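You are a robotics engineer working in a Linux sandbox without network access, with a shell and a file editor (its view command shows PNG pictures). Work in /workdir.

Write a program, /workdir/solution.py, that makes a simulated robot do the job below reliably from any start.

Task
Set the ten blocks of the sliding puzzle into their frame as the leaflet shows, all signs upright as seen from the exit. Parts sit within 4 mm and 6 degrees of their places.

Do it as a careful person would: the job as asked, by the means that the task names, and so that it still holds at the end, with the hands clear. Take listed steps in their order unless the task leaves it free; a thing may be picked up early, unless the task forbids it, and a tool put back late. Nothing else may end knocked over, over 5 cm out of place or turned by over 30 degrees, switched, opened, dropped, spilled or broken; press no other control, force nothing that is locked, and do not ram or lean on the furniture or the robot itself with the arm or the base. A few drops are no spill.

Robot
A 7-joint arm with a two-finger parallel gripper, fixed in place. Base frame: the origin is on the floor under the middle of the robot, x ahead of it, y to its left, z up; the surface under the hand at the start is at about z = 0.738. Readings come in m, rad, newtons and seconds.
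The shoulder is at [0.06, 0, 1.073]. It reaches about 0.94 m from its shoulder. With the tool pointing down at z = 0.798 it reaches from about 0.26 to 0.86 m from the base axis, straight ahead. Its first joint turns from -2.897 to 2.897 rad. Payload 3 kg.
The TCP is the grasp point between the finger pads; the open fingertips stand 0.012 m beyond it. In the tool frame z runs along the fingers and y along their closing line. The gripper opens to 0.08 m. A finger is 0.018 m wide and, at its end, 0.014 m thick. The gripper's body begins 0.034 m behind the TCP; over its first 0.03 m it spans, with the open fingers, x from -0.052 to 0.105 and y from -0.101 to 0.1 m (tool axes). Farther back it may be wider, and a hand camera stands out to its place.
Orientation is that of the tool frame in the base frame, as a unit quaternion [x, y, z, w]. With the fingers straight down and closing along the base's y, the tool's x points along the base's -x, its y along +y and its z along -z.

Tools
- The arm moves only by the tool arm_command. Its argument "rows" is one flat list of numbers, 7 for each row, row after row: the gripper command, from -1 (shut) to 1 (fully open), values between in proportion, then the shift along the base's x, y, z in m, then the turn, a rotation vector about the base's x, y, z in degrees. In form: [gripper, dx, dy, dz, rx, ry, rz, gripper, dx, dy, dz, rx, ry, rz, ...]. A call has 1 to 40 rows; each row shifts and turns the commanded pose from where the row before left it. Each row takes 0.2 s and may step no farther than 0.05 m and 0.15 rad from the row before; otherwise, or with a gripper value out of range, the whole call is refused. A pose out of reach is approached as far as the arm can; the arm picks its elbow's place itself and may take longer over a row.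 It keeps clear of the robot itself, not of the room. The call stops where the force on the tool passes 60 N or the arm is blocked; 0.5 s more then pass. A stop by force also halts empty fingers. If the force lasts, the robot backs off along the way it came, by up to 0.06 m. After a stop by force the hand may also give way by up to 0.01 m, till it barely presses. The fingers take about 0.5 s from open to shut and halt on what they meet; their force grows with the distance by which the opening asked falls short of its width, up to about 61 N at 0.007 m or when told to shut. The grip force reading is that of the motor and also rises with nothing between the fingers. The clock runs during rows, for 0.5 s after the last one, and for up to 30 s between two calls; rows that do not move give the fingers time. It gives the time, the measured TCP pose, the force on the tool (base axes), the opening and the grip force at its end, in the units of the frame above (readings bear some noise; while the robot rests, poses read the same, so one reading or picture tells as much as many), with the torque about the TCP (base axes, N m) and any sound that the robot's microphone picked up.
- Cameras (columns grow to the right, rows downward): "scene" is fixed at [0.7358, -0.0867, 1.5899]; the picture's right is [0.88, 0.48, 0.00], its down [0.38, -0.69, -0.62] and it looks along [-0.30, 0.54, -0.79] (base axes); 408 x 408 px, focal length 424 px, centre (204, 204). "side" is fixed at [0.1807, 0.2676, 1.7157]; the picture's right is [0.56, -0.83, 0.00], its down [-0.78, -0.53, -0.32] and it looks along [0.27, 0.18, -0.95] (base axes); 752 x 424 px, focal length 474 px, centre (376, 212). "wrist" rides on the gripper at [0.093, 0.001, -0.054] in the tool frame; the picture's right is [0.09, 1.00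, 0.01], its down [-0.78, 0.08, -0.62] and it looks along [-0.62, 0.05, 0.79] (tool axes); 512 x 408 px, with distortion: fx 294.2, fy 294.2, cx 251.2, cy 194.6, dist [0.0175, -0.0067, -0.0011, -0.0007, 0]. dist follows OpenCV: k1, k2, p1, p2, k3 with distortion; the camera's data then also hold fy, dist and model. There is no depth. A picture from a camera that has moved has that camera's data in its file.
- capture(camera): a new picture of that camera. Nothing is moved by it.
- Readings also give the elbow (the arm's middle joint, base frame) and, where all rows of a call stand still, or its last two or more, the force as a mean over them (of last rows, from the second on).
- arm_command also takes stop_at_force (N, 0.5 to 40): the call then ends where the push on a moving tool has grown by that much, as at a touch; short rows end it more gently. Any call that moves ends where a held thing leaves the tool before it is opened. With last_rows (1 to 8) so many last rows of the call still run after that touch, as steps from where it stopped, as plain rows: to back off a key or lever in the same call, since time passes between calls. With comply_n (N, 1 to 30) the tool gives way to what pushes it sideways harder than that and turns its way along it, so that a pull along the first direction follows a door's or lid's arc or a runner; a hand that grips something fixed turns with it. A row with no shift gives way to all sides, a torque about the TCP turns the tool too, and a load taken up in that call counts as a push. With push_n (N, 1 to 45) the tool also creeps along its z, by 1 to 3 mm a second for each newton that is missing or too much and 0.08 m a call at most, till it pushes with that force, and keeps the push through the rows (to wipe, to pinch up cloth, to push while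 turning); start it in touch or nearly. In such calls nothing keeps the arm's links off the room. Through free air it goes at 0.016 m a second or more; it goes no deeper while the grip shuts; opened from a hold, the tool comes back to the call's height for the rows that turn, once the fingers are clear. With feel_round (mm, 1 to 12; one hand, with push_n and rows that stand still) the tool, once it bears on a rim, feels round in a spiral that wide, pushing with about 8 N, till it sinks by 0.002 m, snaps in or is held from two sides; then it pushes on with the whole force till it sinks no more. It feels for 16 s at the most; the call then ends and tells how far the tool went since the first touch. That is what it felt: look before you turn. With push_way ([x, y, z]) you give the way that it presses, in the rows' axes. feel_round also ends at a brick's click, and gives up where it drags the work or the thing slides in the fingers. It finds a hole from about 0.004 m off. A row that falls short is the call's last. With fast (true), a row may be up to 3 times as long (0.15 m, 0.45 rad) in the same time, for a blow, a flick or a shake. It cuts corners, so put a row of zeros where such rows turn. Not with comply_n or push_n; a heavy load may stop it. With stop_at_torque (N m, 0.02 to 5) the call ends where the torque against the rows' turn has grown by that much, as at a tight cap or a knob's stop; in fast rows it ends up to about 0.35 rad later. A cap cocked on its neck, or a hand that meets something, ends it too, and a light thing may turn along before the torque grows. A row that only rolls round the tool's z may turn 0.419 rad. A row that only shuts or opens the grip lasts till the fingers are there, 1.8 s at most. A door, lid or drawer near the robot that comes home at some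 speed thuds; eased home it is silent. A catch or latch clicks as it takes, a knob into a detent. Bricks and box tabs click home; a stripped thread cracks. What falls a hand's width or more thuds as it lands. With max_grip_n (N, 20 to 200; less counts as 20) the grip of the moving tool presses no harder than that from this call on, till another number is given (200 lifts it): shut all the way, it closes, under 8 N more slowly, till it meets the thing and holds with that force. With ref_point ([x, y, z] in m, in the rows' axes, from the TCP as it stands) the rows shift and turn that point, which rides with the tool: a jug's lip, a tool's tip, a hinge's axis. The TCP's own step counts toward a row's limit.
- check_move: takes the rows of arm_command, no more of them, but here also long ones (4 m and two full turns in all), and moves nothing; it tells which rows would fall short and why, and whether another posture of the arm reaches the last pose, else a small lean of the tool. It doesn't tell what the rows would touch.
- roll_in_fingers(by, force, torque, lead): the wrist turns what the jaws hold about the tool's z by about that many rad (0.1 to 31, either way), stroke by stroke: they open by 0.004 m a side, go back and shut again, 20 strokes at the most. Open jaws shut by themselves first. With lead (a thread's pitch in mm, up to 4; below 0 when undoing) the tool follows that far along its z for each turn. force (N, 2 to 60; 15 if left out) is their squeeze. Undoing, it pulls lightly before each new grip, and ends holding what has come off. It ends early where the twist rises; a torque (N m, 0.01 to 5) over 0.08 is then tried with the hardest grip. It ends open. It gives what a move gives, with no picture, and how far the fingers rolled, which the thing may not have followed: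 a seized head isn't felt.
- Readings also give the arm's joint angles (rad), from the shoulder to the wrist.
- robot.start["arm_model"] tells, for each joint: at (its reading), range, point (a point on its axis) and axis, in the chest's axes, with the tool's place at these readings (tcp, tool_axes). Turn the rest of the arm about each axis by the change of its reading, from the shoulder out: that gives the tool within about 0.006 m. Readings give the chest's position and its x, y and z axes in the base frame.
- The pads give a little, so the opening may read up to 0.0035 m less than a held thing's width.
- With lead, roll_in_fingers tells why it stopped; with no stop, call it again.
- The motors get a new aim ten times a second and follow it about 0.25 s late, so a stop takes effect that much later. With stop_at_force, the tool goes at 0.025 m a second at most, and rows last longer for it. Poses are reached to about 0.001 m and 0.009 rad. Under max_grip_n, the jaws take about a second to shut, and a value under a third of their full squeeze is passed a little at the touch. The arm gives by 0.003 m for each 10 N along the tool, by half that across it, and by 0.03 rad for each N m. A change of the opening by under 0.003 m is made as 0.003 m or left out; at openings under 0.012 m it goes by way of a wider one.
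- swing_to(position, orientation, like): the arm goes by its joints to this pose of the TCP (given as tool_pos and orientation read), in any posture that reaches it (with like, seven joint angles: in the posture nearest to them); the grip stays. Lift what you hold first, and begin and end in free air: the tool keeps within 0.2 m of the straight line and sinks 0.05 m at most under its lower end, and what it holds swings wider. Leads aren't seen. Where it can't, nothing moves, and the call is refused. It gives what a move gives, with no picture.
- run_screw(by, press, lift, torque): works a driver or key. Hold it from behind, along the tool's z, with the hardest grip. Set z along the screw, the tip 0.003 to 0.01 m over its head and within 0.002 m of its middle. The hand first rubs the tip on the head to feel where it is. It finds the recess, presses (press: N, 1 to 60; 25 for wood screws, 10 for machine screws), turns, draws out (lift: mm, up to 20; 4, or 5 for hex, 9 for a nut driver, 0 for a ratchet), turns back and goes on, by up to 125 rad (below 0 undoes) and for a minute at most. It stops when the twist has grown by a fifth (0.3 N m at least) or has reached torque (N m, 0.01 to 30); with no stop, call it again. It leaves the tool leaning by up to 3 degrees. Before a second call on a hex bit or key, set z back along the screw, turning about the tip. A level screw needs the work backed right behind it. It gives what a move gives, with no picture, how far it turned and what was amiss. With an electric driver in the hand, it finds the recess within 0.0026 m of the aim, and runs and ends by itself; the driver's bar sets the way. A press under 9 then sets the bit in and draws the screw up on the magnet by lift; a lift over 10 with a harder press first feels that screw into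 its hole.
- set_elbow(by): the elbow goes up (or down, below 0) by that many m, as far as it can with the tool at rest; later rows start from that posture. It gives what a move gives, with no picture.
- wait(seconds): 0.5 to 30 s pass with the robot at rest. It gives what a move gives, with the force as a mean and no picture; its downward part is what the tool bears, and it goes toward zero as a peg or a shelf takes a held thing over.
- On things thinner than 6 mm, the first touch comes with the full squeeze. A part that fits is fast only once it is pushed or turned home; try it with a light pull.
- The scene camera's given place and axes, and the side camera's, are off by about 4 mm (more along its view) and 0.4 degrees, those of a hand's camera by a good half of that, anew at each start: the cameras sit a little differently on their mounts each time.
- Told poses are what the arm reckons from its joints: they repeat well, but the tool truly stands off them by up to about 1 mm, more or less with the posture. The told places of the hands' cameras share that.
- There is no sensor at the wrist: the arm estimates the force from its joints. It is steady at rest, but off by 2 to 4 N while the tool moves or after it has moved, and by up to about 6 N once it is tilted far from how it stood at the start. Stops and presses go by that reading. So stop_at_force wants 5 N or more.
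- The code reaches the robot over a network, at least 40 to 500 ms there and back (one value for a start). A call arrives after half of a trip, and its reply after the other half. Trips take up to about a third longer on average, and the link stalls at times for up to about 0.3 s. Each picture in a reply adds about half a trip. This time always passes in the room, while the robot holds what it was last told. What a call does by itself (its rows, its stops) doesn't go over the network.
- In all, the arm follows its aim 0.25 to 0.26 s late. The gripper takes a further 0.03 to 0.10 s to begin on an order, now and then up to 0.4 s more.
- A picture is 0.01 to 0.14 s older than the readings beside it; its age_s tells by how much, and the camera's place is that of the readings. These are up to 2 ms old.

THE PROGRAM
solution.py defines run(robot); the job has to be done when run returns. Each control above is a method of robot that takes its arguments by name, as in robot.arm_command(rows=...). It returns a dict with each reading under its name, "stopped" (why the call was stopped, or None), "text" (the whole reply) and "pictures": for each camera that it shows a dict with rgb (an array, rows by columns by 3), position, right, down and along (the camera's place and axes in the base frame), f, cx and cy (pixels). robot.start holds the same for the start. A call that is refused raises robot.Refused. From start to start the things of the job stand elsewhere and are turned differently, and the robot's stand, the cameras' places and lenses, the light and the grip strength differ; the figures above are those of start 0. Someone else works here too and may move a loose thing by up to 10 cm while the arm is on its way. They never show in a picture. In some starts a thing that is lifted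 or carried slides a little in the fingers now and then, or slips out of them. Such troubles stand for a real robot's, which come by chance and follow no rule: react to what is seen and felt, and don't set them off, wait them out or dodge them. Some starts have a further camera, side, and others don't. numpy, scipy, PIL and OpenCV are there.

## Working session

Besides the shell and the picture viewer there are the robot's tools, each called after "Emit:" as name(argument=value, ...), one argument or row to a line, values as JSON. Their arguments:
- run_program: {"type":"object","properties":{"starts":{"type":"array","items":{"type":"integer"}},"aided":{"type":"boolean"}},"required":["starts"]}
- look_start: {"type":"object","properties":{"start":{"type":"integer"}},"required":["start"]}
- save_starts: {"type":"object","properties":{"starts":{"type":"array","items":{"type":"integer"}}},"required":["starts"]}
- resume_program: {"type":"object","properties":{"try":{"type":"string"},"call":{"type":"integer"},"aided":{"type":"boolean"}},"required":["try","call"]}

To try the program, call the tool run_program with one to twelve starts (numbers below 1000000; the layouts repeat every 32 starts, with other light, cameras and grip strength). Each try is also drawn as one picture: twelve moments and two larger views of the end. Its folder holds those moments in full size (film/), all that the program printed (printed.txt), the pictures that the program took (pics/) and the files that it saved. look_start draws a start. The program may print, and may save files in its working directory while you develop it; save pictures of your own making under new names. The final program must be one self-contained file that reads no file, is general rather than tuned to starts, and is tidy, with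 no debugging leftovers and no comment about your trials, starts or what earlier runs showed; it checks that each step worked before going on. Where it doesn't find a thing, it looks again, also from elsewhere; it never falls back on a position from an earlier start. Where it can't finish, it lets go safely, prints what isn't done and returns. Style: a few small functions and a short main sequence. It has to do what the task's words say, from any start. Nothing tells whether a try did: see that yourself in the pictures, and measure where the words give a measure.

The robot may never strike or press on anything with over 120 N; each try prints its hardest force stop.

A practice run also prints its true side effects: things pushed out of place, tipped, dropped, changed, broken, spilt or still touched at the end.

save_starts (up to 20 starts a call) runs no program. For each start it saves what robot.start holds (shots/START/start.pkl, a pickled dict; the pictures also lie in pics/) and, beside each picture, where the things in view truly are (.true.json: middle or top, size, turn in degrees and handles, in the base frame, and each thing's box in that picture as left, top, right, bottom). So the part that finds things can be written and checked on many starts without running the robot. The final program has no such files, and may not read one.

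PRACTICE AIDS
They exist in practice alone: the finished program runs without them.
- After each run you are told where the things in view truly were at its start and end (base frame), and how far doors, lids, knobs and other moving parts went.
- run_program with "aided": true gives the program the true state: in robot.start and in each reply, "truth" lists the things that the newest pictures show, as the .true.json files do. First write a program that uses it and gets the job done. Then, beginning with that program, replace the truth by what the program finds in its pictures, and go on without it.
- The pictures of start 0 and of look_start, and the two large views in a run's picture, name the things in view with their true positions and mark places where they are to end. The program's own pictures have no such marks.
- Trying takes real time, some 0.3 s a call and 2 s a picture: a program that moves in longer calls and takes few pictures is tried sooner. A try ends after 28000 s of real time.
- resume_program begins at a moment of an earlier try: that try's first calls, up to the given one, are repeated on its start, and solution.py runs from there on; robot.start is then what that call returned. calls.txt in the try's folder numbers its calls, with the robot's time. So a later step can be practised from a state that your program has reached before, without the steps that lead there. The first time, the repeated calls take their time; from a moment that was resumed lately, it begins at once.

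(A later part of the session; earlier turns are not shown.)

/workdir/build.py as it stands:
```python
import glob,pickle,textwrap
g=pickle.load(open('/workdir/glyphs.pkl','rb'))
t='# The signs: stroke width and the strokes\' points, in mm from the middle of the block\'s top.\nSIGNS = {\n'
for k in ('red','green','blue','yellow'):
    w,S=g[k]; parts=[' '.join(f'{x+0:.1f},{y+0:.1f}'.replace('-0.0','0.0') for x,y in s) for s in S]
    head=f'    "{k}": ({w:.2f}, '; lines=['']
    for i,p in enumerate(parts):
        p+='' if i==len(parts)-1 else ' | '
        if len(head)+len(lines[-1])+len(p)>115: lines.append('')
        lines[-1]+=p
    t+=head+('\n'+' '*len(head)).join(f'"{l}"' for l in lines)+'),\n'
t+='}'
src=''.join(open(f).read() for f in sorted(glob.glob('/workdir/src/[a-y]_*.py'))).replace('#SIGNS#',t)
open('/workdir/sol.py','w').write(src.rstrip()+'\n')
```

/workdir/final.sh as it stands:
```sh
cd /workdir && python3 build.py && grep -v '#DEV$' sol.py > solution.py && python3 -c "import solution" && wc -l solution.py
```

View /workdir/v/a.png

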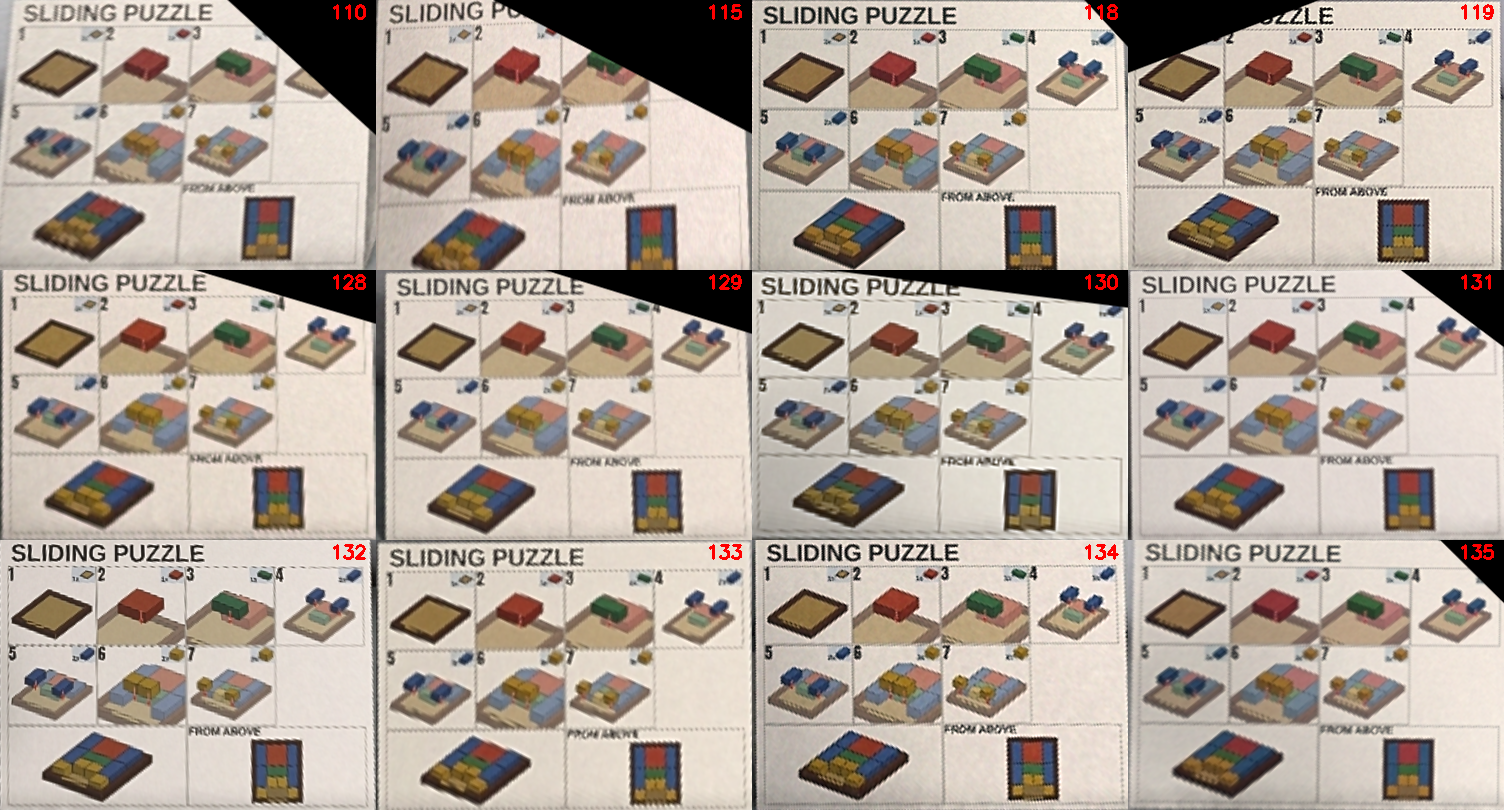

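Emit:
run_program(
  starts=[136,137,138,139,140,141,142,143,144,145,146,147],
  aided=true,
)

```text
start 136: the program ran to its end; ended at 425 s after 224 calls; force stops 0; side effects: none; picture: runs/026_start136/film.png
truly, at the start (base frame, m): puzzle frame middle [0.42, 0.556, 0.743], turned -38.0 degrees; big red block middle [0.297, 0.822, 0.744], turned 65.0 degrees; wide green block middle [0.2, 0.717, 0.744], turned -53.0 degrees; long blue block middle [0.225, 0.574, 0.744], turned 146.0 degrees; long blue block middle [0.368, 0.376, 0.744], turned -19.0 degrees; long blue block middle [0.591, 0.568, 0.744], turned 174.0 degrees; long blue block middle [0.439, 0.714, 0.744], turned 92.0 degrees; small yellow block middle [0.516, 0.481, 0.744], turned 78.0 degrees; small yellow block middle [0.33, 0.444, 0.744], turned 52.0 degrees; small yellow block middle [0.26, 0.49, 0.744], turned -178.0 degrees; small yellow block middle [0.545, 0.393, 0.744], turned -85.0 degrees; drip dish middle [0.697, 0.314, 0.743], turned -44.0 degrees
truly, at the end (base frame, m): puzzle frame middle [0.421, 0.556, 0.743], turned -38.0 degrees; big red block middle [0.45, 0.594, 0.754], turned -38.0 degrees; wide green block middle [0.421, 0.558, 0.754], turned -38.0 degrees; long blue block middle [0.414, 0.622, 0.754], turned -38.0 degrees; long blue block middle [0.488, 0.565, 0.754], turned -38.0 degrees; long blue block middle [0.376, 0.574, 0.754], turned -38.0 degrees; long blue block middle [0.449, 0.517, 0.754], turned -38.0 degrees; small yellow block middle [0.391, 0.542, 0.754], turned -36.0 degrees; small yellow block middle [0.347, 0.538, 0.754], turned -38.0 degrees; small yellow block middle [0.42, 0.478, 0.754], turned -38.0 degrees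; small yellow block middle [0.415, 0.524, 0.754], turned -37.0 degrees; leaflet middle [0.606, 0.793, 0.858], turned -39.0 degrees; small tea glass middle [0.767, 0.545, 0.762], turned -21.0 degrees; small tea glass middle [0.79, 0.479, 0.762], turned -44.0 degrees; drip dish middle [0.697, 0.314, 0.743], turned -44.0 degrees; small tea glass middle [0.835, 0.401, 0.762], turned -39.0 degrees
All ten blocks are in their places.

start 137: the program ran to its end; ended at 426 s after 206 calls; force stops 0; side effects: none; picture: runs/026_start137/film.png
truly, at the start (base frame, m): puzzle frame middle [0.449, 0.496, 0.747], turned -33.0 degrees; big red block middle [0.561, 0.601, 0.748], turned -125.0 degrees; wide green block middle [0.631, 0.563, 0.748], turned 133.0 degrees; long blue block middle [0.587, 0.467, 0.748], turned -130.0 degrees; long blue block middle [0.578, 0.338, 0.748], turned 46.0 degrees; long blue block middle [0.708, 0.399, 0.748], turned 112.0 degrees; long blue block middle [0.268, 0.441, 0.748], turned 20.0 degrees; small yellow block middle [0.325, 0.262, 0.748], turned 111.0 degrees; small yellow block middle [0.195, 0.367, 0.748], turned -77.0 degrees; small yellow block middle [0.458, 0.348, 0.748], turned -61.0 degrees; small yellow block middle [0.323, 0.395, 0.748], turned -32.0 degrees
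truly, at the end (base frame, m): puzzle frame middle [0.449, 0.496, 0.747], turned -33.0 degrees; big red block middle [0.472, 0.534, 0.758], turned -33.0 degrees; wide green block middle [0.449, 0.498, 0.758], turned -33.0 degrees; long blue block middle [0.436, 0.557, 0.758], turned -33.0 degrees; long blue block middle [0.405, 0.509, 0.758], turned -33.0 degrees; long blue block middle [0.478, 0.462, 0.758], turned -32.0 degrees; long blue block middle [0.51, 0.51, 0.758], turned -33.0 degrees; small yellow block middle [0.455, 0.426, 0.758], turned -32.0 degrees; small yellow block middle [0.382, 0.473, 0.758], turned -33.0 degrees; small yellow block middle [0.446, 0.466, 0.758], turned -33.0 degrees; small yellow block middle [0.422, 0.481, 0.758], turned -31.0 degrees; leaflet middle [0.658, 0.718, 0.863], turned -38.0 degrees; small tea glass middle [0.817, 0.472, 0.767], turned 4.0 degrees; small tea glass middle [0.834, 0.385, 0.767], turned -38.0 degrees; drip dish middle [0.707, 0.222, 0.748], turned -43.0 degrees
All ten blocks are in their places.

start 138: the program ran to its end; ended at 420 s after 229 calls; force stops 0; side effects: none; picture: runs/026_start138/film.png
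truly, at the start (base frame, m): puzzle frame middle [0.482, 0.507, 0.759], turned -48.0 degrees; big red block middle [0.575, 0.407, 0.76], turned -47.0 degrees; wide green block middle [0.385, 0.68, 0.76], turned -137.0 degrees; long blue block middle [0.327, 0.299, 0.76], turned -73.0 degrees; long blue block middle [0.565, 0.614, 0.76], turned 74.0 degrees; long blue block middle [0.406, 0.371, 0.76], turned 62.0 degrees; long blue block middle [0.709, 0.427, 0.76], turned 140.0 degrees; small yellow block middle [0.387, 0.616, 0.76], turned -135.0 degrees; small yellow block middle [0.471, 0.318, 0.76], turned 168.0 degrees; small yellow block middle [0.319, 0.487, 0.76], turned -113.0 degrees; small yellow block middle [0.638, 0.479, 0.76], turned -87.0 degrees
truly, at the end (base frame, m): puzzle frame middle [0.482, 0.508, 0.759], turned -48.0 degrees; big red block middle [0.516, 0.54, 0.77], turned -48.0 degrees; wide green block middle [0.482, 0.509, 0.77], turned -48.0 degrees; long blue block middle [0.547, 0.505, 0.77], turned -48.0 degrees; long blue block middle [0.503, 0.463, 0.77], turned -48.0 degrees; long blue block middle [0.486, 0.574, 0.77], turned -48.0 degrees; long blue block middle [0.44, 0.533, 0.77], turned -48.0 degrees; small yellow block middle [0.45, 0.498, 0.77], turned -47.0 degrees; small yellow block middle [0.467, 0.431, 0.77], turned -48.0 degrees; small yellow block middle [0.406, 0.502, 0.77], turned -48.0 degrees; small yellow block middle [0.471, 0.476, 0.77], turned -47.0 degrees; leaflet middle [0.65, 0.73, 0.872], turned -46.0 degrees; small tea glass middle [0.819, 0.472, 0.775], turned -29.0 degrees; small tea glass middle [0.844, 0.388, 0.775], turned -36.0 degrees; drip dish middle [0.721, 0.23, 0.76], turned 3.0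 degrees
truly, parts that move: room door lever turns from 0 (shut) to 40 (open) degrees: -0 at the start, -0 to -0 on the way, -0 at the end
Setback: the red block is not where it was.
All ten blocks are in their places.

start 139: the program ran to its end; ended at 588 s after 314 calls; force stops 0; side effects: none; picture: runs/026_start139/film.png
truly, at the start (base frame, m): puzzle frame middle [0.493, 0.483, 0.741], turned -29.0 degrees; big red block middle [0.625, 0.567, 0.742], turned -56.0 degrees; wide green block middle [0.409, 0.598, 0.742], turned -113.0 degrees; long blue block middle [0.3, 0.359, 0.742], turned 123.0 degrees; long blue block middle [0.355, 0.544, 0.742], turned -11.0 degrees; long blue block middle [0.543, 0.628, 0.742], turned 90.0 degrees; long blue block middle [0.434, 0.687, 0.742], turned 43.0 degrees; small yellow block middle [0.648, 0.345, 0.742], turned 65.0 degrees; small yellow block middle [0.287, 0.544, 0.742], turned -117.0 degrees; small yellow block middle [0.679, 0.441, 0.742], turned 47.0 degrees; small yellow block middle [0.613, 0.234, 0.742], turned 22.0 degrees; drip dish middle [0.792, 0.198, 0.743], turned 13.0 degrees
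truly, at the end (base frame, m): puzzle frame middle [0.495, 0.484, 0.741], turned -28.0 degrees; big red block middle [0.514, 0.52, 0.752], turned -28.0 degrees; wide green block middle [0.494, 0.484, 0.752], turned -28.0 degrees; long blue block middle [0.55, 0.5, 0.752], turned -28.0 degrees; long blue block middle [0.479, 0.539, 0.752], turned -29.0 degrees; long blue block middle [0.525, 0.453, 0.752], turned -28.0 degrees; long blue block middle [0.453, 0.492, 0.752], turned -28.0 degrees; small yellow block middle [0.494, 0.454, 0.752], turned -27.0 degrees; small yellow block middle [0.47, 0.467, 0.752], turned -29.0 degrees; small yellow block middle [0.434, 0.456, 0.752], turned -29.0 degrees; small yellow block middle [0.504, 0.418, 0.752], turned -28.0 degrees; leaflet middle [0.729, 0.665, 0.858], turned -40.0 degrees; small tea glass middle [0.788, 0.427, 0.761], turned -7.0 degrees; small tea glass middle [0.817, 0.345, 0.761], turned -19.0 degrees
Setback: the blue block slipped out of the fingers.
All ten blocks are in their places.

start 140: the program ran to its end; ended at 441 s after 244 calls; force stops 0; side effects: none; picture: runs/026_start140/film.png
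truly, at the start (base frame, m): puzzle frame middle [0.487, 0.39, 0.739], turned 134.0 degrees; big red block middle [0.736, 0.306, 0.74], turned 68.0 degrees; wide green block middle [0.402, 0.655, 0.74], turned 100.0 degrees; long blue block middle [0.599, 0.441, 0.74], turned -139.0 degrees; long blue block middle [0.601, 0.179, 0.74], turned 85.0 degrees; long blue block middle [0.544, 0.557, 0.74], turned -1.0 degrees; long blue block middle [0.274, 0.458, 0.74], turned -148.0 degrees; small yellow block middle [0.654, 0.472, 0.74], turned 171.0 degrees; small yellow block middle [0.623, 0.583, 0.74], turned -150.0 degrees; small yellow block middle [0.629, 0.251, 0.74], turned -106.0 degrees; small yellow block middle [0.639, 0.372, 0.74], turned 52.0 degrees; room door lever middle [-0.129, 0.381, 1.012], turned to -0.0 degrees (shut 0.0, open 40.0)
truly, at the end (base frame, m): puzzle frame middle [0.486, 0.39, 0.739], turned 134.0 degrees; big red block middle [0.456, 0.36, 0.75], turned 134.0 degrees; wide green block middle [0.485, 0.388, 0.75], turned 134.0 degrees; long blue block middle [0.484, 0.331, 0.75], turned 134.0 degrees; long blue block middle [0.524, 0.368, 0.75], turned 134.0 degrees; long blue block middle [0.427, 0.392, 0.75], turned 134.0 degrees; long blue block middle [0.468, 0.43, 0.75], turned 134.0 degrees; small yellow block middle [0.515, 0.4, 0.75], turned 136.0 degrees; small yellow block middle [0.497, 0.459, 0.75], turned 134.0 degrees; small yellow block middle [0.495, 0.418, 0.75], turned 134.0 degrees; small yellow block middle [0.553, 0.397, 0.75], turned 134.0 degrees; small tea glass middle [0.829, 0.338, 0.761], turned -90.0 degrees; leaflet middle [0.823, 0.631, 0.858], turned -44.0 degrees; small tea glass middle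 [0.915, 0.344, 0.761], turned -36.0 degrees; drip dish middle [0.852, 0.155, 0.74], turned -57.0 degrees
truly, parts that move: room door lever turns from 0 (shut) to 40 (open) degrees: -0 at the start, -0 to -0 on the way, -0 at the end
Setback: the yellow block slipped out of the fingers.
All ten blocks are in their places.

start 141: the program ran to its end; ended at 481 s after 247 calls; force stops 0; side effects: none; picture: runs/026_start141/film.png
truly, at the start (base frame, m): puzzle frame middle [0.498, 0.454, 0.74], turned -51.0 degrees; big red block middle [0.269, 0.602, 0.741], turned 141.0 degrees; wide green block middle [0.52, 0.269, 0.741], turned -150.0 degrees; long blue block middle [0.457, 0.707, 0.741], turned -54.0 degrees; long blue block middle [0.377, 0.513, 0.741], turned 45.0 degrees; long blue block middle [0.773, 0.364, 0.741], turned -61.0 degrees; long blue block middle [0.601, 0.592, 0.741], turned 145.0 degrees; small yellow block middle [0.668, 0.355, 0.741], turned -86.0 degrees; small yellow block middle [0.524, 0.612, 0.741], turned 76.0 degrees; small yellow block middle [0.432, 0.314, 0.741], turned -45.0 degrees; small yellow block middle [0.692, 0.281, 0.741], turned -59.0 degrees
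truly, at the end (base frame, m): puzzle frame middle [0.499, 0.455, 0.74], turned -51.0 degrees; big red block middle [0.532, 0.483, 0.75], turned -51.0 degrees; wide green block middle [0.499, 0.455, 0.75], turned -51.0 degrees; long blue block middle [0.561, 0.449, 0.75], turned -51.0 degrees; long blue block middle [0.506, 0.516, 0.75], turned -51.0 degrees; long blue block middle [0.462, 0.48, 0.75], turned -51.0 degrees; long blue block middle [0.517, 0.412, 0.75], turned -51.0 degrees; small yellow block middle [0.469, 0.449, 0.75], turned -51.0 degrees; small yellow block middle [0.428, 0.453, 0.75], turned -50.0 degrees; small yellow block middle [0.486, 0.426, 0.75], turned -53.0 degrees; small yellow block middle [0.483, 0.385, 0.75], turned -51.0 degrees; leaflet middle [0.747, 0.644, 0.858], turned -48.0 degrees; small tea glass middle [0.839, 0.329, 0.758], turned -50.0 degrees; small tea glass middle [0.893, 0.285, 0.758], turned -50.0 degrees; drip dish middle [0.788, 0.158, 0.741], turned -73.0 degrees
All ten blocks are in their places.

start 142: the program ran to its end; ended at 472 s after 234 calls; force stops 0; side effects: none; picture: runs/026_start142/film.png
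truly, at the start (base frame, m): puzzle frame middle [0.552, 0.544, 0.753], turned -126.0 degrees; big red block middle [0.663, 0.411, 0.754], turned 32.0 degrees; wide green block middle [0.269, 0.633, 0.754], turned -73.0 degrees; long blue block middle [0.715, 0.522, 0.754], turned 82.0 degrees; long blue block middle [0.399, 0.556, 0.754], turned 112.0 degrees; long blue block middle [0.497, 0.344, 0.754], turned -177.0 degrees; long blue block middle [0.506, 0.441, 0.754], turned -40.0 degrees; small yellow block middle [0.567, 0.388, 0.754], turned -59.0 degrees; small yellow block middle [0.33, 0.465, 0.754], turned 103.0 degrees; small yellow block middle [0.544, 0.266, 0.754], turned -143.0 degrees; small yellow block middle [0.326, 0.717, 0.754], turned -3.0 degrees
truly, at the end (base frame, m): puzzle frame middle [0.552, 0.543, 0.753], turned -127.0 degrees; big red block middle [0.585, 0.519, 0.764], turned -126.0 degrees; wide green block middle [0.553, 0.543, 0.764], turned -126.0 degrees; long blue block middle [0.519, 0.518, 0.764], turned -126.0 degrees; long blue block middle [0.609, 0.551, 0.764], turned -127.0 degrees; long blue block middle [0.561, 0.486, 0.764], turned -126.0 degrees; long blue block middle [0.567, 0.583, 0.764], turned -126.0 degrees; small yellow block middle [0.523, 0.547, 0.764], turned -127.0 degrees; small yellow block middle [0.535, 0.606, 0.764], turned -126.0 degrees; small yellow block middle [0.539, 0.569, 0.764], turned -125.0 degrees; small yellow block middle [0.485, 0.542, 0.764], turned -126.0 degrees; leaflet middle [0.689, 0.727, 0.877], turned -40.0 degrees; small tea glass middle [0.759, 0.448, 0.772], turned 17.0 degrees; small tea glass middle [0.862, 0.429, 0.772], turned -25.0 degrees; drip dish middle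 [0.75, 0.23, 0.755], turned -49.0 degrees; small tea glass middle [0.888, 0.305, 0.772], turned -12.0 degrees
All ten blocks are in their places.

start 143: the program ran to its end; ended at 402 s after 216 calls; force stops 0; side effects: none; picture: runs/026_start143/film.png
truly, at the start (base frame, m): puzzle frame middle [0.455, 0.496, 0.754], turned -38.0 degrees; big red block middle [0.58, 0.332, 0.755], turned -176.0 degrees; wide green block middle [0.336, 0.246, 0.755], turned 157.0 degrees; long blue block middle [0.642, 0.434, 0.755], turned -27.0 degrees; long blue block middle [0.295, 0.38, 0.755], turned -18.0 degrees; long blue block middle [0.304, 0.645, 0.755], turned 81.0 degrees; long blue block middle [0.331, 0.56, 0.755], turned -119.0 degrees; small yellow block middle [0.247, 0.471, 0.755], turned -93.0 degrees; small yellow block middle [0.501, 0.297, 0.755], turned 165.0 degrees; small yellow block middle [0.427, 0.227, 0.755], turned 22.0 degrees; small yellow block middle [0.599, 0.541, 0.755], turned -3.0 degrees
truly, at the end (base frame, m): puzzle frame middle [0.456, 0.496, 0.754], turned -38.0 degrees; big red block middle [0.482, 0.53, 0.765], turned -38.0 degrees; wide green block middle [0.456, 0.497, 0.765], turned -38.0 degrees; long blue block middle [0.482, 0.46, 0.765], turned -38.0 degrees; long blue block middle [0.415, 0.512, 0.765], turned -38.0 degrees; long blue block middle [0.45, 0.555, 0.765], turned -38.0 degrees; long blue block middle [0.516, 0.504, 0.765], turned -38.0 degrees; small yellow block middle [0.428, 0.484, 0.765], turned -39.0 degrees; small yellow block middle [0.45, 0.467, 0.765], turned -39.0 degrees; small yellow block middle [0.389, 0.48, 0.765], turned -37.0 degrees; small yellow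 block middle [0.456, 0.427, 0.765], turned -39.0 degrees; leaflet middle [0.741, 0.596, 0.874], turned -50.0 degrees; small tea glass middle [0.743, 0.321, 0.774], turned -77.0 degrees; small tea glass middle [0.808, 0.298, 0.774], turned -49.0 degrees; drip dish middle [0.657, 0.16, 0.756], turned -52.0 degrees
All ten blocks are in their places.

start 144: the program ran to its end; ended at 467 s after 251 calls; force stops 0; side effects: none; picture: runs/026_start144/film.png
truly, at the start (base frame, m): puzzle frame middle [0.693, 0.498, 0.753], turned -42.0 degrees; big red block middle [0.319, 0.575, 0.754], turned -76.0 degrees; wide green block middle [0.538, 0.253, 0.754], turned -179.0 degrees; long blue block middle [0.577, 0.542, 0.754], turned 168.0 degrees; long blue block middle [0.403, 0.615, 0.754], turned 87.0 degrees; long blue block middle [0.363, 0.431, 0.754], turned -1.0 degrees; long blue block middle [0.459, 0.537, 0.754], turned 124.0 degrees; small yellow block middle [0.388, 0.569, 0.754], turned -90.0 degrees; small yellow block middle [0.407, 0.776, 0.754], turned -125.0 degrees; small yellow block middle [0.538, 0.401, 0.754], turned -6.0 degrees; small yellow block middle [0.582, 0.613, 0.754], turned 143.0 degrees
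truly, at the end (base frame, m): puzzle frame middle [0.657, 0.483, 0.753], turned -42.0 degrees; big red block middle [0.686, 0.516, 0.764], turned -42.0 degrees; wide green block middle [0.657, 0.484, 0.764], turned -43.0 degrees; long blue block middle [0.718, 0.487, 0.764], turned -42.0 degrees; long blue block middle [0.616, 0.503, 0.764], turned -42.0 degrees; long blue block middle [0.681, 0.444, 0.764], turned -42.0 degrees; long blue block middle [0.654, 0.545, 0.764], turned -42.0 degrees; small yellow block middle [0.627, 0.473, 0.764], turned -43.0 degrees; small yellow block middle [0.651, 0.413, 0.764], turned -42.0 degrees; small yellow block middle [0.648, 0.454, 0.764], turned -44.0 degrees; small yellow block middle [0.587, 0.471, 0.764], turned -42.0 degrees; small tea glass middle [0.788, 0.423, 0.774], turned -30.0 degrees; small tea glass middle [0.87, 0.401, 0.774], turned -18.0 degrees; drip dish middle [0.777, 0.248, 0.754], turned -85.0 degrees; leaflet middle [0.72, 0.759, 0.876], turned -39.0 degrees; small tea glass middle [0.928, 0.343, 0.774], turned -5.0 degrees
All ten blocks are in their places.

start 145: the program ran to its end; ended at 360 s after 202 calls; force stops 0; side effects: none; picture: runs/026_start145/film.png
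truly, at the start (base frame, m): puzzle frame middle [0.475, 0.5, 0.757], turned 56.0 degrees; big red block middle [0.294, 0.567, 0.758], turned -63.0 degrees; wide green block middle [0.587, 0.367, 0.758], turned 111.0 degrees; long blue block middle [0.378, 0.407, 0.758], turned -144.0 degrees; long blue block middle [0.336, 0.277, 0.758], turned -18.0 degrees; long blue block middle [0.231, 0.389, 0.758], turned -151.0 degrees; long blue block middle [0.648, 0.42, 0.758], turned -142.0 degrees; small yellow block middle [0.345, 0.723, 0.758], turned 85.0 degrees; small yellow block middle [0.367, 0.674, 0.758], turned -17.0 degrees; small yellow block middle [0.485, 0.267, 0.758], turned -98.0 degrees; small yellow block middle [0.681, 0.535, 0.758], turned 14.0 degrees
truly, at the end (base frame, m): puzzle frame middle [0.474, 0.502, 0.757], turned 56.0 degrees; big red block middle [0.438, 0.526, 0.768], turned 56.0 degrees; wide green block middle [0.472, 0.501, 0.768], turned 56.0 degrees; long blue block middle [0.462, 0.561, 0.768], turned 56.0 degrees; long blue block middle [0.508, 0.53, 0.768], turned 56.0 degrees; long blue block middle [0.46, 0.459, 0.768], turned 56.0 degrees; long blue block middle [0.415, 0.491, 0.768], turned 56.0 degrees; small yellow block middle [0.495, 0.436, 0.768], turned 57.0 degrees; small yellow block middle [0.489, 0.474, 0.768], turned 57.0 degrees; small yellow block middle [0.503, 0.498, 0.768], turned 56.0 degrees; small yellow block middle [0.543, 0.506, 0.768], turned 56.0 degrees; leaflet middle [0.671, 0.769, 0.876], turned -42.0 degrees; small tea glass middle [0.804, 0.453, 0.776], turned -39.0 degrees; drip dish middle [0.725, 0.277, 0.758], turned 9.0 degrees; small tea glass middle [0.843, 0.388, 0.776],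 turned -47.0 degrees
All ten blocks are in their places.

start 146: the program ran to its end; ended at 502 s after 269 calls; force stops 0; side effects: none; picture: runs/026_start146/film.png
truly, at the start (base frame, m): puzzle frame middle [0.481, 0.514, 0.753], turned -43.0 degrees; big red block middle [0.484, 0.68, 0.754], turned 97.0 degrees; wide green block middle [0.712, 0.407, 0.754], turned 13.0 degrees; long blue block middle [0.383, 0.714, 0.754], turned -28.0 degrees; long blue block middle [0.578, 0.245, 0.754], turned -150.0 degrees; long blue block middle [0.428, 0.343, 0.754], turned -50.0 degrees; long blue block middle [0.423, 0.245, 0.754], turned 44.0 degrees; small yellow block middle [0.309, 0.686, 0.754], turned -91.0 degrees; small yellow block middle [0.618, 0.605, 0.754], turned -162.0 degrees; small yellow block middle [0.354, 0.523, 0.754], turned -73.0 degrees; small yellow block middle [0.362, 0.588, 0.754], turned 133.0 degrees
truly, at the end (base frame, m): puzzle frame middle [0.483, 0.515, 0.753], turned -43.0 degrees; big red block middle [0.511, 0.545, 0.763], turned -43.0 degrees; wide green block middle [0.482, 0.516, 0.763], turned -43.0 degrees; long blue block middle [0.504, 0.478, 0.763], turned -43.0 degrees; long blue block middle [0.482, 0.573, 0.763], turned -43.0 degrees; long blue block middle [0.444, 0.534, 0.763], turned -43.0 degrees; long blue block middle [0.541, 0.517, 0.763], turned -43.0 degrees; small yellow block middle [0.475, 0.487, 0.763], turned -42.0 degrees; small yellow block middle [0.477, 0.449, 0.763], turned -43.0 degrees; small yellow block middle [0.417, 0.504, 0.763], turned -42.0 degrees; small yellow block middle [0.455, 0.504, 0.763], turned -41.0 degrees; leaflet middle [0.768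, 0.683, 0.868], turned -44.0 degrees; small tea glass middle [0.824, 0.414, 0.773], turned -29.0 degrees; small tea glass middle [0.871, 0.364, 0.773], turned -45.0 degrees
Setback: the blue block is not where it was.
All ten blocks are in their places.

start 147: the program ran to its end; ended at 446 s after 222 calls; force stops 0; side effects: none; picture: runs/026_start147/film.png
truly, at the start (base frame, m): puzzle frame middle [0.108, 0.669, 0.757], turned -74.0 degrees; big red block middle [-0.143, 0.778, 0.758], turned 157.0 degrees; wide green block middle [0.137, 0.525, 0.758], turned -175.0 degrees; long blue block middle [0.233, 0.561, 0.758], turned -35.0 degrees; long blue block middle [0.028, 0.524, 0.758], turned -58.0 degrees; long blue block middle [-0.092, 0.666, 0.758], turned 176.0 degrees; long blue block middle [0.336, 0.579, 0.758], turned -19.0 degrees; small yellow block middle [0.232, 0.434, 0.758], turned -41.0 degrees; small yellow block middle [-0.019, 0.794, 0.758], turned 23.0 degrees; small yellow block middle [-0.142, 0.6, 0.758], turned 42.0 degrees; small yellow block middle [0.099, 0.437, 0.758], turned 32.0 degrees; drip dish middle [0.47, 0.551, 0.758], turned -50.0 degrees; small tea glass middle [0.471, 0.719, 0.773], turned 34.0 degrees; stand foot middle [0.689, 0.503, 0.776], turned 43.0 degrees; small tea glass middle [0.55, 0.719, 0.773], turned 5.0 degrees
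truly, at the end (base frame, m): puzzle frame middle [0.109, 0.669, 0.757], turned -74.0 degrees; big red block middle [0.154, 0.683, 0.769], turned -74.0 degrees; wide green block middle [0.109, 0.67, 0.769], turned -74.0 degrees; long blue block middle [0.082, 0.711, 0.769], turned -74.0 degrees; long blue block middle [0.167, 0.637, 0.769], turned -74.0 degrees; long blue block middle [0.141, 0.728, 0.769], turned -74.0 degrees; long blue block middle [0.108, 0.62, 0.769], turned -74.0 degrees; small yellow block middle [0.083, 0.646, 0.769], turned -73.0 degrees; small yellow block middle [0.062, 0.607, 0.769], turned -73.0 degrees; small yellow block middle [0.075, 0.676, 0.769], turned -76.0 degrees; small yellow block middle [0.037, 0.697, 0.769], turned -74.0 degrees; leaflet middle [0.161, 0.933, 0.876], turned -6.0 degrees; small tea glass middle [0.413, 0.793, 0.773], turned 13.0 degrees; small tea glass middle [0.471, 0.719, 0.773], turned 34.0 degrees; drip dish middle [0.47, 0.551, 0.758], turned -50.0 degrees
All ten blocks are in their places.
```

```bash
cd /workdir && python3 chk.py 026
```

```text
026_start136 OK 2.6mm 2deg calls 224 cpu 80 t 425 aside 0
     [96] PUSH ('red', 0, 1.5) [107] PUSH ('green', 0, 0)
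026_start137 OK 2.1mm 2deg calls 206 cpu 79 t 426 aside 0
026_start138 OK 1.8mm 1deg calls 229 cpu 82 t 420 aside 1
     [51] red is not where it was
026_start139 OK 1.7mm 1deg calls 314 cpu 113 t 588 aside 4
     [118] blue slipped [122] examine blue [149] examine blue [176] examine blue
026_start140 OK 2.3mm 2deg calls 244 cpu 80 t 441 aside 1
     [96] PUSH ('red', 0, 1.5) [176] yellow slipped
026_start141 OK 2.2mm 2deg calls 247 cpu 82 t 481 aside 2
     [96] PUSH ('red', 0, 1.5)
026_start142 OK 2.3mm 2deg calls 234 cpu 83 t 472 aside 0
     [96] PUSH ('red', 0, 1.5) [107] PUSH ('green', 0, 0)
026_start143 OK 2.3mm 1deg calls 216 cpu 81 t 402 aside 0
     [96] PUSH ('red', 0, 1.5)
026_start144 OK 2.0mm 2deg calls 251 cpu 92 t 467 aside 3
026_start145 OK 2.3mm 1deg calls 202 cpu 78 t 360 aside 0
026_start146 OK 1.6mm 2deg calls 269 cpu 92 t 502 aside 2
     [112] PUSH ('red', 0, 1.5) [123] PUSH ('green', 0, 0) [134] blue is not where it was
026_start147 OK 1.6mm 2deg calls 222 cpu 85 t 446 aside 1
```

```bash
cd /workdir && sh final.sh; wc -l solution.py; awk 'length>120' solution.py | wc -l; grep -n -i -E "dev\(|#DEV|truth|open\(|pickle|start [0-9]|trial[s ]" solution.py | head; python3 -m pyflakes solution.py 2>&1 | head -5; python3 - <<'E'
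import ast,re
s=open('/workdir/solution.py').read(); t=ast.parse(s)
names=[n.name for n in ast.walk(t) if isinstance(n,(ast.FunctionDef,ast.ClassDef))]+[x.id for n in t.body if isinstance(n,ast.Assign) for x in n.targets if isinstance(x,ast.Name)]
print('unused:',[n for n in names if len(re.findall(r'\b'+n+r'\b',s))<2 and not n.startswith('__')])
print('longest:',sorted(((n.end_lineno-n.lineno+1,n.name) for n in ast.walk(t) if isinstance(n,ast.FunctionDef)),reverse=True)[:5])
E
tail -22 solution.py
```

```text
2049 solution.py
2049 solution.py
0
python3.13: No module named pyflakes
unused: ['run']
longest: [(25, 'locate_frame'), (24, 'survey'), (20, 'plan_move'), (20, 'find_leaflet'), (19, 'recheck')]
    for turn in (0, 25, -25):
        scene = Scene(arm)
        if succeeds(survey, scene, turn):
            break
    return scene


def finish(scene):
    """Leave the hand empty and clear, and tell how far the job has got."""
    if not succeeds(free_hand, scene) and scene.held:
        succeeds(lower_and_release, scene)
    left = [f"{kind} block at ({x}, {y})" for kind, x, y in scene.open_slots()]
    print(f"Not done: {', '.join(left)}." if left else "All ten blocks are in their places.")


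def run(robot):
    scene = surveyed_scene(Arm(robot))
    if scene.frame and scene.frame.sure:
        for step in [assemble] + [resume] * RETRIES:
            if succeeds(step, scene):
                break
    finish(scene)
```

Emit:
run_program(
  starts=[24,25,26,27,28,29,30,31],
)

```text
start 24: the program ran to its end; ended at 364 s after 202 calls; force stops 0; side effects: none; picture: runs/027_start24/film.png
truly, at the start (base frame, m): puzzle frame middle [0.337, 0.566, 0.757], turned -156.0 degrees; big red block middle [0.639, 0.491, 0.758], turned 41.0 degrees; wide green block middle [0.267, 0.76, 0.758], turned 143.0 degrees; long blue block middle [0.46, 0.642, 0.758], turned -83.0 degrees; long blue block middle [0.555, 0.332, 0.758], turned 42.0 degrees; long blue block middle [0.509, 0.546, 0.758], turned -46.0 degrees; long blue block middle [0.395, 0.697, 0.758], turned -157.0 degrees; small yellow block middle [0.552, 0.423, 0.758], turned -16.0 degrees; small yellow block middle [0.283, 0.39, 0.758], turned -176.0 degrees; small yellow block middle [0.654, 0.58, 0.758], turned -60.0 degrees; small yellow block middle [0.229, 0.667, 0.758], turned -59.0 degrees
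truly, at the end (base frame, m): puzzle frame middle [0.337, 0.565, 0.757], turned -156.0 degrees; big red block middle [0.354, 0.527, 0.767], turned -156.0 degrees; wide green block middle [0.338, 0.565, 0.767], turned -156.0 degrees; long blue block middle [0.392, 0.545, 0.767], turned -156.0 degrees; long blue block middle [0.292, 0.56, 0.767], turned -156.0 degrees; long blue block middle [0.315, 0.509, 0.767], turned -156.0 degrees; long blue block middle [0.369, 0.595, 0.767], turned -156.0 degrees; small yellow block middle [0.339, 0.596, 0.767], turned -156.0 degrees; small yellow block middle [0.352, 0.634, 0.767], turned -156.0 degrees; small yellow block middle [0.275, 0.599, 0.767], turned -156.0 degrees; small yellow block middle [0.313, 0.586, 0.767], turned -156.0 degrees; leaflet middle [0.642, 0.781, 0.873], turned -37.0 degrees; small tea glass middle [0.74, 0.517, 0.775], turned -17.0 degrees
All ten blocks are in their places.

start 25: the program ran to its end; ended at 551 s after 248 calls; force stops 0; side effects: none; picture: runs/027_start25/film.png
truly, at the start (base frame, m): puzzle frame middle [0.517, 0.554, 0.75], turned -40.0 degrees; big red block middle [0.295, 0.622, 0.751], turned 168.0 degrees; wide green block middle [0.418, 0.354, 0.751], turned -60.0 degrees; long blue block middle [0.454, 0.678, 0.751], turned -88.0 degrees; long blue block middle [0.392, 0.477, 0.751], turned -89.0 degrees; long blue block middle [0.722, 0.527, 0.751], turned -89.0 degrees; long blue block middle [0.647, 0.423, 0.751], turned -160.0 degrees; small yellow block middle [0.264, 0.413, 0.751], turned -151.0 degrees; small yellow block middle [0.46, 0.742, 0.751], turned 60.0 degrees; small yellow block middle [0.385, 0.619, 0.751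], turned 74.0 degrees; small yellow block middle [0.587, 0.369, 0.751], turned -143.0 degrees
truly, at the end (base frame, m): puzzle frame middle [0.517, 0.554, 0.75], turned -40.0 degrees; big red block middle [0.544, 0.587, 0.761], turned -40.0 degrees; wide green block middle [0.517, 0.554, 0.761], turned -40.0 degrees; long blue block middle [0.474, 0.57, 0.761], turned -40.0 degrees; long blue block middle [0.58, 0.56, 0.761], turned -39.0 degrees; long blue block middle [0.543, 0.516, 0.761], turned -39.0 degrees; long blue block middle [0.512, 0.616, 0.761], turned -40.0 degrees; small yellow block middle [0.511, 0.522, 0.761], turned -39.0 degrees; small yellow block middle [0.515, 0.482, 0.761], turned -39.0 degrees; small yellow block middle [0.488, 0.541, 0.761], turned -40.0 degrees; small yellow block middle [0.447, 0.537, 0.761], turned -40.0 degrees; leaflet middle [0.697, 0.741, 0.866], turned -36.0 degrees; small tea glass middle [0.841, 0.494, 0.77], turned 4.0 degrees; drip dish middle [0.75, 0.288, 0.751], turned -11.0 degrees; small tea glass middle [0.885, 0.415, 0.77], turned -38.0 degrees
Setback: the fingers missed the yellow block.
All ten blocks are in their places.

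start 26: the program ran to its end; ended at 422 s after 202 calls; force stops 0; side effects: none; picture: runs/027_start26/film.png
truly, at the start (base frame, m): puzzle frame middle [0.643, 0.235, 0.756], turned -94.0 degrees; big red block middle [0.435, 0.252, 0.757], turned -89.0 degrees; wide green block middle [0.582, 0.502, 0.757], turned 128.0 degrees; long blue block middle [0.709, 0.532, 0.757], turned -100.0 degrees; long blue block middle [0.575, 0.365, 0.757], turned 22.0 degrees; long blue block middle [0.536, 0.029, 0.757], turned 113.0 degrees; long blue block middle [0.691, 0.07, 0.757], turned -138.0 degrees; small yellow block middle [0.407, 0.419, 0.757], turned -144.0 degrees; small yellow block middle [0.513, 0.086, 0.757], turned -59.0 degrees; small yellow block middle [0.783, 0.277, 0.757], turned 102.0 degrees; small yellow block middle [0.465, 0.144, 0.757], turned 163.0 degrees; room door lever middle [0.047, 0.691, 1.028], turned to -0.0 degrees (shut 0.0, open 40.0)
truly, at the end (base frame, m): puzzle frame middle [0.582, 0.255, 0.756], turned -97.0 degrees; big red block middle [0.625, 0.251, 0.766], turned -97.0 degrees; wide green block middle [0.583, 0.256, 0.766], turned -96.0 degrees; long blue block middle [0.565, 0.214, 0.766], turned -97.0 degrees; long blue block middle [0.574, 0.299, 0.766], turned -96.0 degrees; long blue block middle [0.62, 0.207, 0.766], turned -97.0 degrees; long blue block middle [0.63, 0.292, 0.766], turned -96.0 degrees; small yellow block middle [0.557, 0.272, 0.766], turned -97.0 degrees; small yellow block middle [0.553, 0.245, 0.766], turned -97.0 degrees; small yellow block middle [0.522, 0.219, 0.766], turned -96.0 degrees; small yellow block middle [0.531, 0.303, 0.766], turned -97.0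 degrees; leaflet middle [0.922, 0.292, 0.87], turned -86.0 degrees; small tea glass middle [0.831, 0.015, 0.776], turned -78.0 degrees; small tea glass middle [0.775, -0.065, 0.776], turned -105.0 degrees; drip dish middle [0.629, -0.122, 0.756], turned -51.0 degrees; small tea glass middle [0.78, -0.136, 0.776], turned -48.0 degrees
truly, parts that move: room door lever turns from 0 (shut) to 40 (open) degrees: -0 at the start, -0 to -0 on the way, -0 at the end
All ten blocks are in their places.

start 27: the program ran to its end; ended at 427 s after 234 calls; force stops 0; side effects: none; picture: runs/027_start27/film.png
truly, at the start (base frame, m): puzzle frame middle [0.326, 0.453, 0.757], turned 36.0 degrees; big red block middle [0.169, 0.616, 0.758], turned -95.0 degrees; wide green block middle [0.469, 0.646, 0.758], turned 173.0 degrees; long blue block middle [0.341, 0.627, 0.758], turned 134.0 degrees; long blue block middle [0.504, 0.432, 0.758], turned 22.0 degrees; long blue block middle [0.351, 0.818, 0.758], turned 144.0 degrees; long blue block middle [0.339, 0.703, 0.758], turned -153.0 degrees; small yellow block middle [0.406, 0.607, 0.758], turned -126.0 degrees; small yellow block middle [0.615, 0.522, 0.758], turned 89.0 degrees; small yellow block middle [0.425, 0.367, 0.758], turned 47.0 degrees; small yellow block middle [0.463, 0.279, 0.758], turned 130.0 degrees
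truly, at the end (base frame, m): puzzle frame middle [0.327, 0.454, 0.757], turned 36.0 degrees; big red block middle [0.299, 0.491, 0.769], turned 37.0 degrees; wide green block middle [0.325, 0.454, 0.769], turned 36.0 degrees; long blue block middle [0.337, 0.518, 0.769], turned 36.0 degrees; long blue block middle [0.263, 0.464, 0.769], turned 36.0 degrees; long blue block middle [0.371, 0.47, 0.769], turned 36.0 degrees; long blue block middle [0.298, 0.416, 0.769], turned 37.0 degrees; small yellow block middle [0.356, 0.439, 0.769], turned 37.0 degrees; small yellow block middle [0.333, 0.42, 0.769], turned 38.0 degrees; small yellow block middle [0.324, 0.379, 0.769], turned 36.0 degrees; small yellow block middle [0.397, 0.433, 0.769], turned 37.0 degrees; leaflet middle [0.554, 0.832, 0.881], turned -43.0 degrees; small tea glass middle [0.727, 0.526, 0.776], turned -42.0 degrees; drip dish middle [0.651, 0.275, 0.758], turned -49.0 degrees; small tea glass middle [0.739, 0.452, 0.776], turned -49.0 degrees
truly, parts that move: room door lever turns from 0 (shut) to 40 (open) degrees: -0 at the start, -0 to -0 on the way, -0 at the end
All ten blocks are in their places.

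start 28: the program ran to its end; ended at 419 s after 258 calls; force stops 0; side effects: none; picture: runs/027_start28/film.png
truly, at the start (base frame, m): puzzle frame middle [0.619, -0.085, 0.75], turned 4.0 degrees; big red block middle [0.59, 0.21, 0.751], turned -132.0 degrees; wide green block middle [0.758, 0.051, 0.751], turned 88.0 degrees; long blue block middle [0.414, -0.121, 0.751], turned -176.0 degrees; long blue block middle [0.749, -0.113, 0.751], turned -117.0 degrees; long blue block middle [0.628, -0.297, 0.751], turned 88.0 degrees; long blue block middle [0.537, -0.29, 0.751], turned -52.0 degrees; small yellow block middle [0.567, 0.135, 0.751], turned -23.0 degrees; small yellow block middle [0.539, -0.207, 0.751], turned 21.0 degrees; small yellow block middle [0.697, 0.099, 0.751], turned 169.0 degrees; small yellow block middle [0.571, -0.361, 0.751], turned 88.0 degrees
truly, at the end (base frame, m): puzzle frame middle [0.619, -0.083, 0.75], turned 4.0 degrees; big red block middle [0.616, -0.039, 0.761], turned 4.0 degrees; wide green block middle [0.618, -0.083, 0.761], turned 4.0 degrees; long blue block middle [0.664, -0.094, 0.761], turned 4.0 degrees; long blue block middle [0.576, -0.099, 0.761], turned 4.0 degrees; long blue block middle [0.66, -0.037, 0.761], turned 4.0 degrees; long blue block middle [0.573, -0.042, 0.761], turned 4.0 degrees; small yellow block middle [0.579, -0.142, 0.761], turned 4.0 degrees; small yellow block middle [0.636, -0.11, 0.761], turned 4.0 degrees; small yellow block middle [0.607, -0.112, 0.761], turned 5.0 degrees; small yellow block middle [0.667, -0.138, 0.761], turned 4.0 degrees; leaflet middle [0.915, -0.108, 0.864], turned -94.0 degrees; small tea glass middle [0.807,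 -0.442, 0.769], turned -83.0 degrees; small tea glass middle [0.734, -0.485, 0.769], turned -93.0 degrees; drip dish middle [0.594, -0.496, 0.752], turned -92.0 degrees
Setback: the yellow block slipped out of the fingers.
All ten blocks are in their places.

start 29: the program ran to its end; ended at 403 s after 209 calls; force stops 0; side effects: none; picture: runs/027_start29/film.png
truly, at the start (base frame, m): puzzle frame middle [0.611, 0.12, 0.755], turned -91.0 degrees; big red block middle [0.78, 0.125, 0.756], turned 78.0 degrees; wide green block middle [0.521, 0.225, 0.756], turned 170.0 degrees; long blue block middle [0.421, 0.192, 0.756], turned -4.0 degrees; long blue block middle [0.687, 0.311, 0.756], turned 129.0 degrees; long blue block middle [0.696, -0.059, 0.756], turned -68.0 degrees; long blue block middle [0.595, -0.008, 0.756], turned 46.0 degrees; small yellow block middle [0.591, 0.278, 0.756], turned 125.0 degrees; small yellow block middle [0.471, 0.037, 0.756], turned -151.0 degrees; small yellow block middle [0.458, -0.034, 0.756], turned -178.0 degrees; small yellow block middle [0.628, -0.135, 0.756], turned -12.0 degrees; room door lever middle [0.062, 0.507, 1.027], turned to -0.0 degrees (shut 0.0, open 40.0)
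truly, at the end (base frame, m): puzzle frame middle [0.614, 0.121, 0.755], turned -91.0 degrees; big red block middle [0.656, 0.12, 0.765], turned -91.0 degrees; wide green block middle [0.615, 0.122, 0.765], turned -91.0 degrees; long blue block middle [0.601, 0.08, 0.765], turned -91.0 degrees; long blue block middle [0.602, 0.163, 0.765], turned -91.0 degrees; long blue block middle [0.657, 0.161, 0.765], turned -91.0 degrees; long blue block middle [0.655, 0.078, 0.765], turned -91.0 degrees; small yellow block middle [0.587, 0.135, 0.765], turned -91.0 degrees; small yellow block middle [0.588, 0.108, 0.765], turned -91.0 degrees; small yellow block middle [0.561, 0.164, 0.765], turned -91.0 degrees; small yellow block middle [0.559, 0.081, 0.765], turned -91.0 degrees; leaflet middle [0.933, 0.132, 0.876], turned -85.0 degrees; small tea glass middle [0.852, -0.172, 0.774], turned -82.0 degrees; small tea glass middle [0.786, -0.243, 0.774], turned -66.0 degrees; drip dish middle [0.63, -0.284, 0.756], turned -82.0 degrees
truly, parts that move: room door lever turns from 0 (shut) to 40 (open) degrees: -0 at the start, -0 to -0 on the way, -0 at the end
All ten blocks are in their places.

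start 30: the program ran to its end; ended at 426 s after 218 calls; force stops 0; side effects: none; picture: runs/027_start30/film.png
truly, at the start (base frame, m): puzzle frame middle [0.554, 0.578, 0.756], turned 43.0 degrees; big red block middle [0.317, 0.747, 0.757], turned 84.0 degrees; wide green block middle [0.367, 0.37, 0.757], turned 144.0 degrees; long blue block middle [0.593, 0.332, 0.757], turned 163.0 degrees; long blue block middle [0.374, 0.643, 0.757], turned -81.0 degrees; long blue block middle [0.439, 0.426, 0.757], turned -36.0 degrees; long blue block middle [0.641, 0.438, 0.757], turned 26.0 degrees; small yellow block middle [0.527, 0.414, 0.757], turned 77.0 degrees; small yellow block middle [0.318, 0.448, 0.757], turned 153.0 degrees; small yellow block middle [0.257, 0.624, 0.757], turned -20.0 degrees; small yellow block middle [0.381, 0.536, 0.757], turned -30.0 degrees; drip dish middle [0.69, 0.199, 0.755], turned -84.0 degrees
truly, at the end (base frame, m): puzzle frame middle [0.552, 0.58, 0.756], turned 43.0 degrees; big red block middle [0.519, 0.614, 0.767], turned 43.0 degrees; wide green block middle [0.551, 0.58, 0.767], turned 43.0 degrees; long blue block middle [0.527, 0.538, 0.767], turned 43.0 degrees; long blue block middle [0.596, 0.602, 0.767], turned 43.0 degrees; long blue block middle [0.554, 0.646, 0.767], turned 43.0 degrees; long blue block middle [0.486, 0.583, 0.767], turned 43.0 degrees; small yellow block middle [0.561, 0.504, 0.767], turned 44.0 degrees; small yellow block middle [0.627, 0.567, 0.767], turned 43.0 degrees; small yellow block middle [0.563, 0.548, 0.767], turned 43.0 degrees; small yellow block middle [0.584, 0.57, 0.767], turned 43.0 degrees; leaflet middle [0.729, 0.7, 0.873],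 turned -48.0 degrees; small tea glass middle [0.777, 0.393, 0.773], turned -20.0 degrees; small tea glass middle [0.846, 0.322, 0.773], turned -40.0 degrees; drip dish middle [0.69, 0.199, 0.755], turned -84.0 degrees
All ten blocks are in their places.

start 31: the program ran to its end; ended at 516 s after 243 calls; force stops 0; side effects: none; picture: runs/027_start31/film.png
truly, at the start (base frame, m): puzzle frame middle [0.419, 0.549, 0.748], turned -39.0 degrees; big red block middle [0.283, 0.598, 0.749], turned -68.0 degrees; wide green block middle [0.21, 0.442, 0.749], turned -108.0 degrees; long blue block middle [0.324, 0.425, 0.749], turned -117.0 degrees; long blue block middle [0.345, 0.782, 0.749], turned -147.0 degrees; long blue block middle [0.432, 0.726, 0.749], turned -89.0 degrees; long blue block middle [0.654, 0.496, 0.749], turned 153.0 degrees; small yellow block middle [0.295, 0.76, 0.749], turned -155.0 degrees; small yellow block middle [0.558, 0.588, 0.749], turned -95.0 degrees; small yellow block middle [0.254, 0.382, 0.749], turned -165.0 degrees; small yellow block middle [0.56, 0.315, 0.749], turned -166.0 degrees
truly, at the end (base frame, m): puzzle frame middle [0.42, 0.549, 0.748], turned -39.0 degrees; big red block middle [0.447, 0.583, 0.759], turned -39.0 degrees; wide green block middle [0.42, 0.55, 0.759], turned -39.0 degrees; long blue block middle [0.414, 0.609, 0.759], turned -39.0 degrees; long blue block middle [0.445, 0.511, 0.759], turned -39.0 degrees; long blue block middle [0.377, 0.565, 0.759], turned -39.0 degrees; long blue block middle [0.481, 0.556, 0.759], turned -39.0 degrees; small yellow block middle [0.418, 0.476, 0.759], turned -39.0 degrees; small yellow block middle [0.35, 0.531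, 0.759], turned -39.0 degrees; small yellow block middle [0.391, 0.536, 0.759], turned -38.0 degrees; small yellow block middle [0.414, 0.518, 0.759], turned -39.0 degrees; leaflet middle [0.64, 0.73, 0.862], turned -39.0 degrees; small tea glass middle [0.72, 0.47, 0.767], turned 10.0 degrees; drip dish middle [0.684, 0.268, 0.75], turned -66.0 degrees
truly, parts that move: room door lever turns from 0 (shut) to 40 (open) degrees: -0 at the start, -0 to -0 on the way, -0 at the end
All ten blocks are in their places.
```

Emit:
save_starts(
  starts=[24,25,26,27,28,29,30,31],
)

```text
shots/24: start.pkl, pics/000_scene.true.json, pics/000_wrist.true.json, pics/000_side.true.json
shots/25: start.pkl, pics/000_scene.true.json, pics/000_wrist.true.json, pics/000_side.true.json
shots/26: start.pkl, pics/000_scene.true.json, pics/000_wrist.true.json, pics/000_side.true.json
shots/27: start.pkl, pics/000_scene.true.json, pics/000_wrist.true.json, pics/000_side.true.json
shots/28: start.pkl, pics/000_scene.true.json, pics/000_wrist.true.json, pics/000_side.true.json
shots/29: start.pkl, pics/000_scene.true.json, pics/000_wrist.true.json, pics/000_side.true.json
shots/30: start.pkl, pics/000_scene.true.json, pics/000_wrist.true.json, pics/000_side.true.json
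shots/31: start.pkl, pics/000_scene.true.json, pics/000_wrist.true.json, pics/000_side.true.json
```

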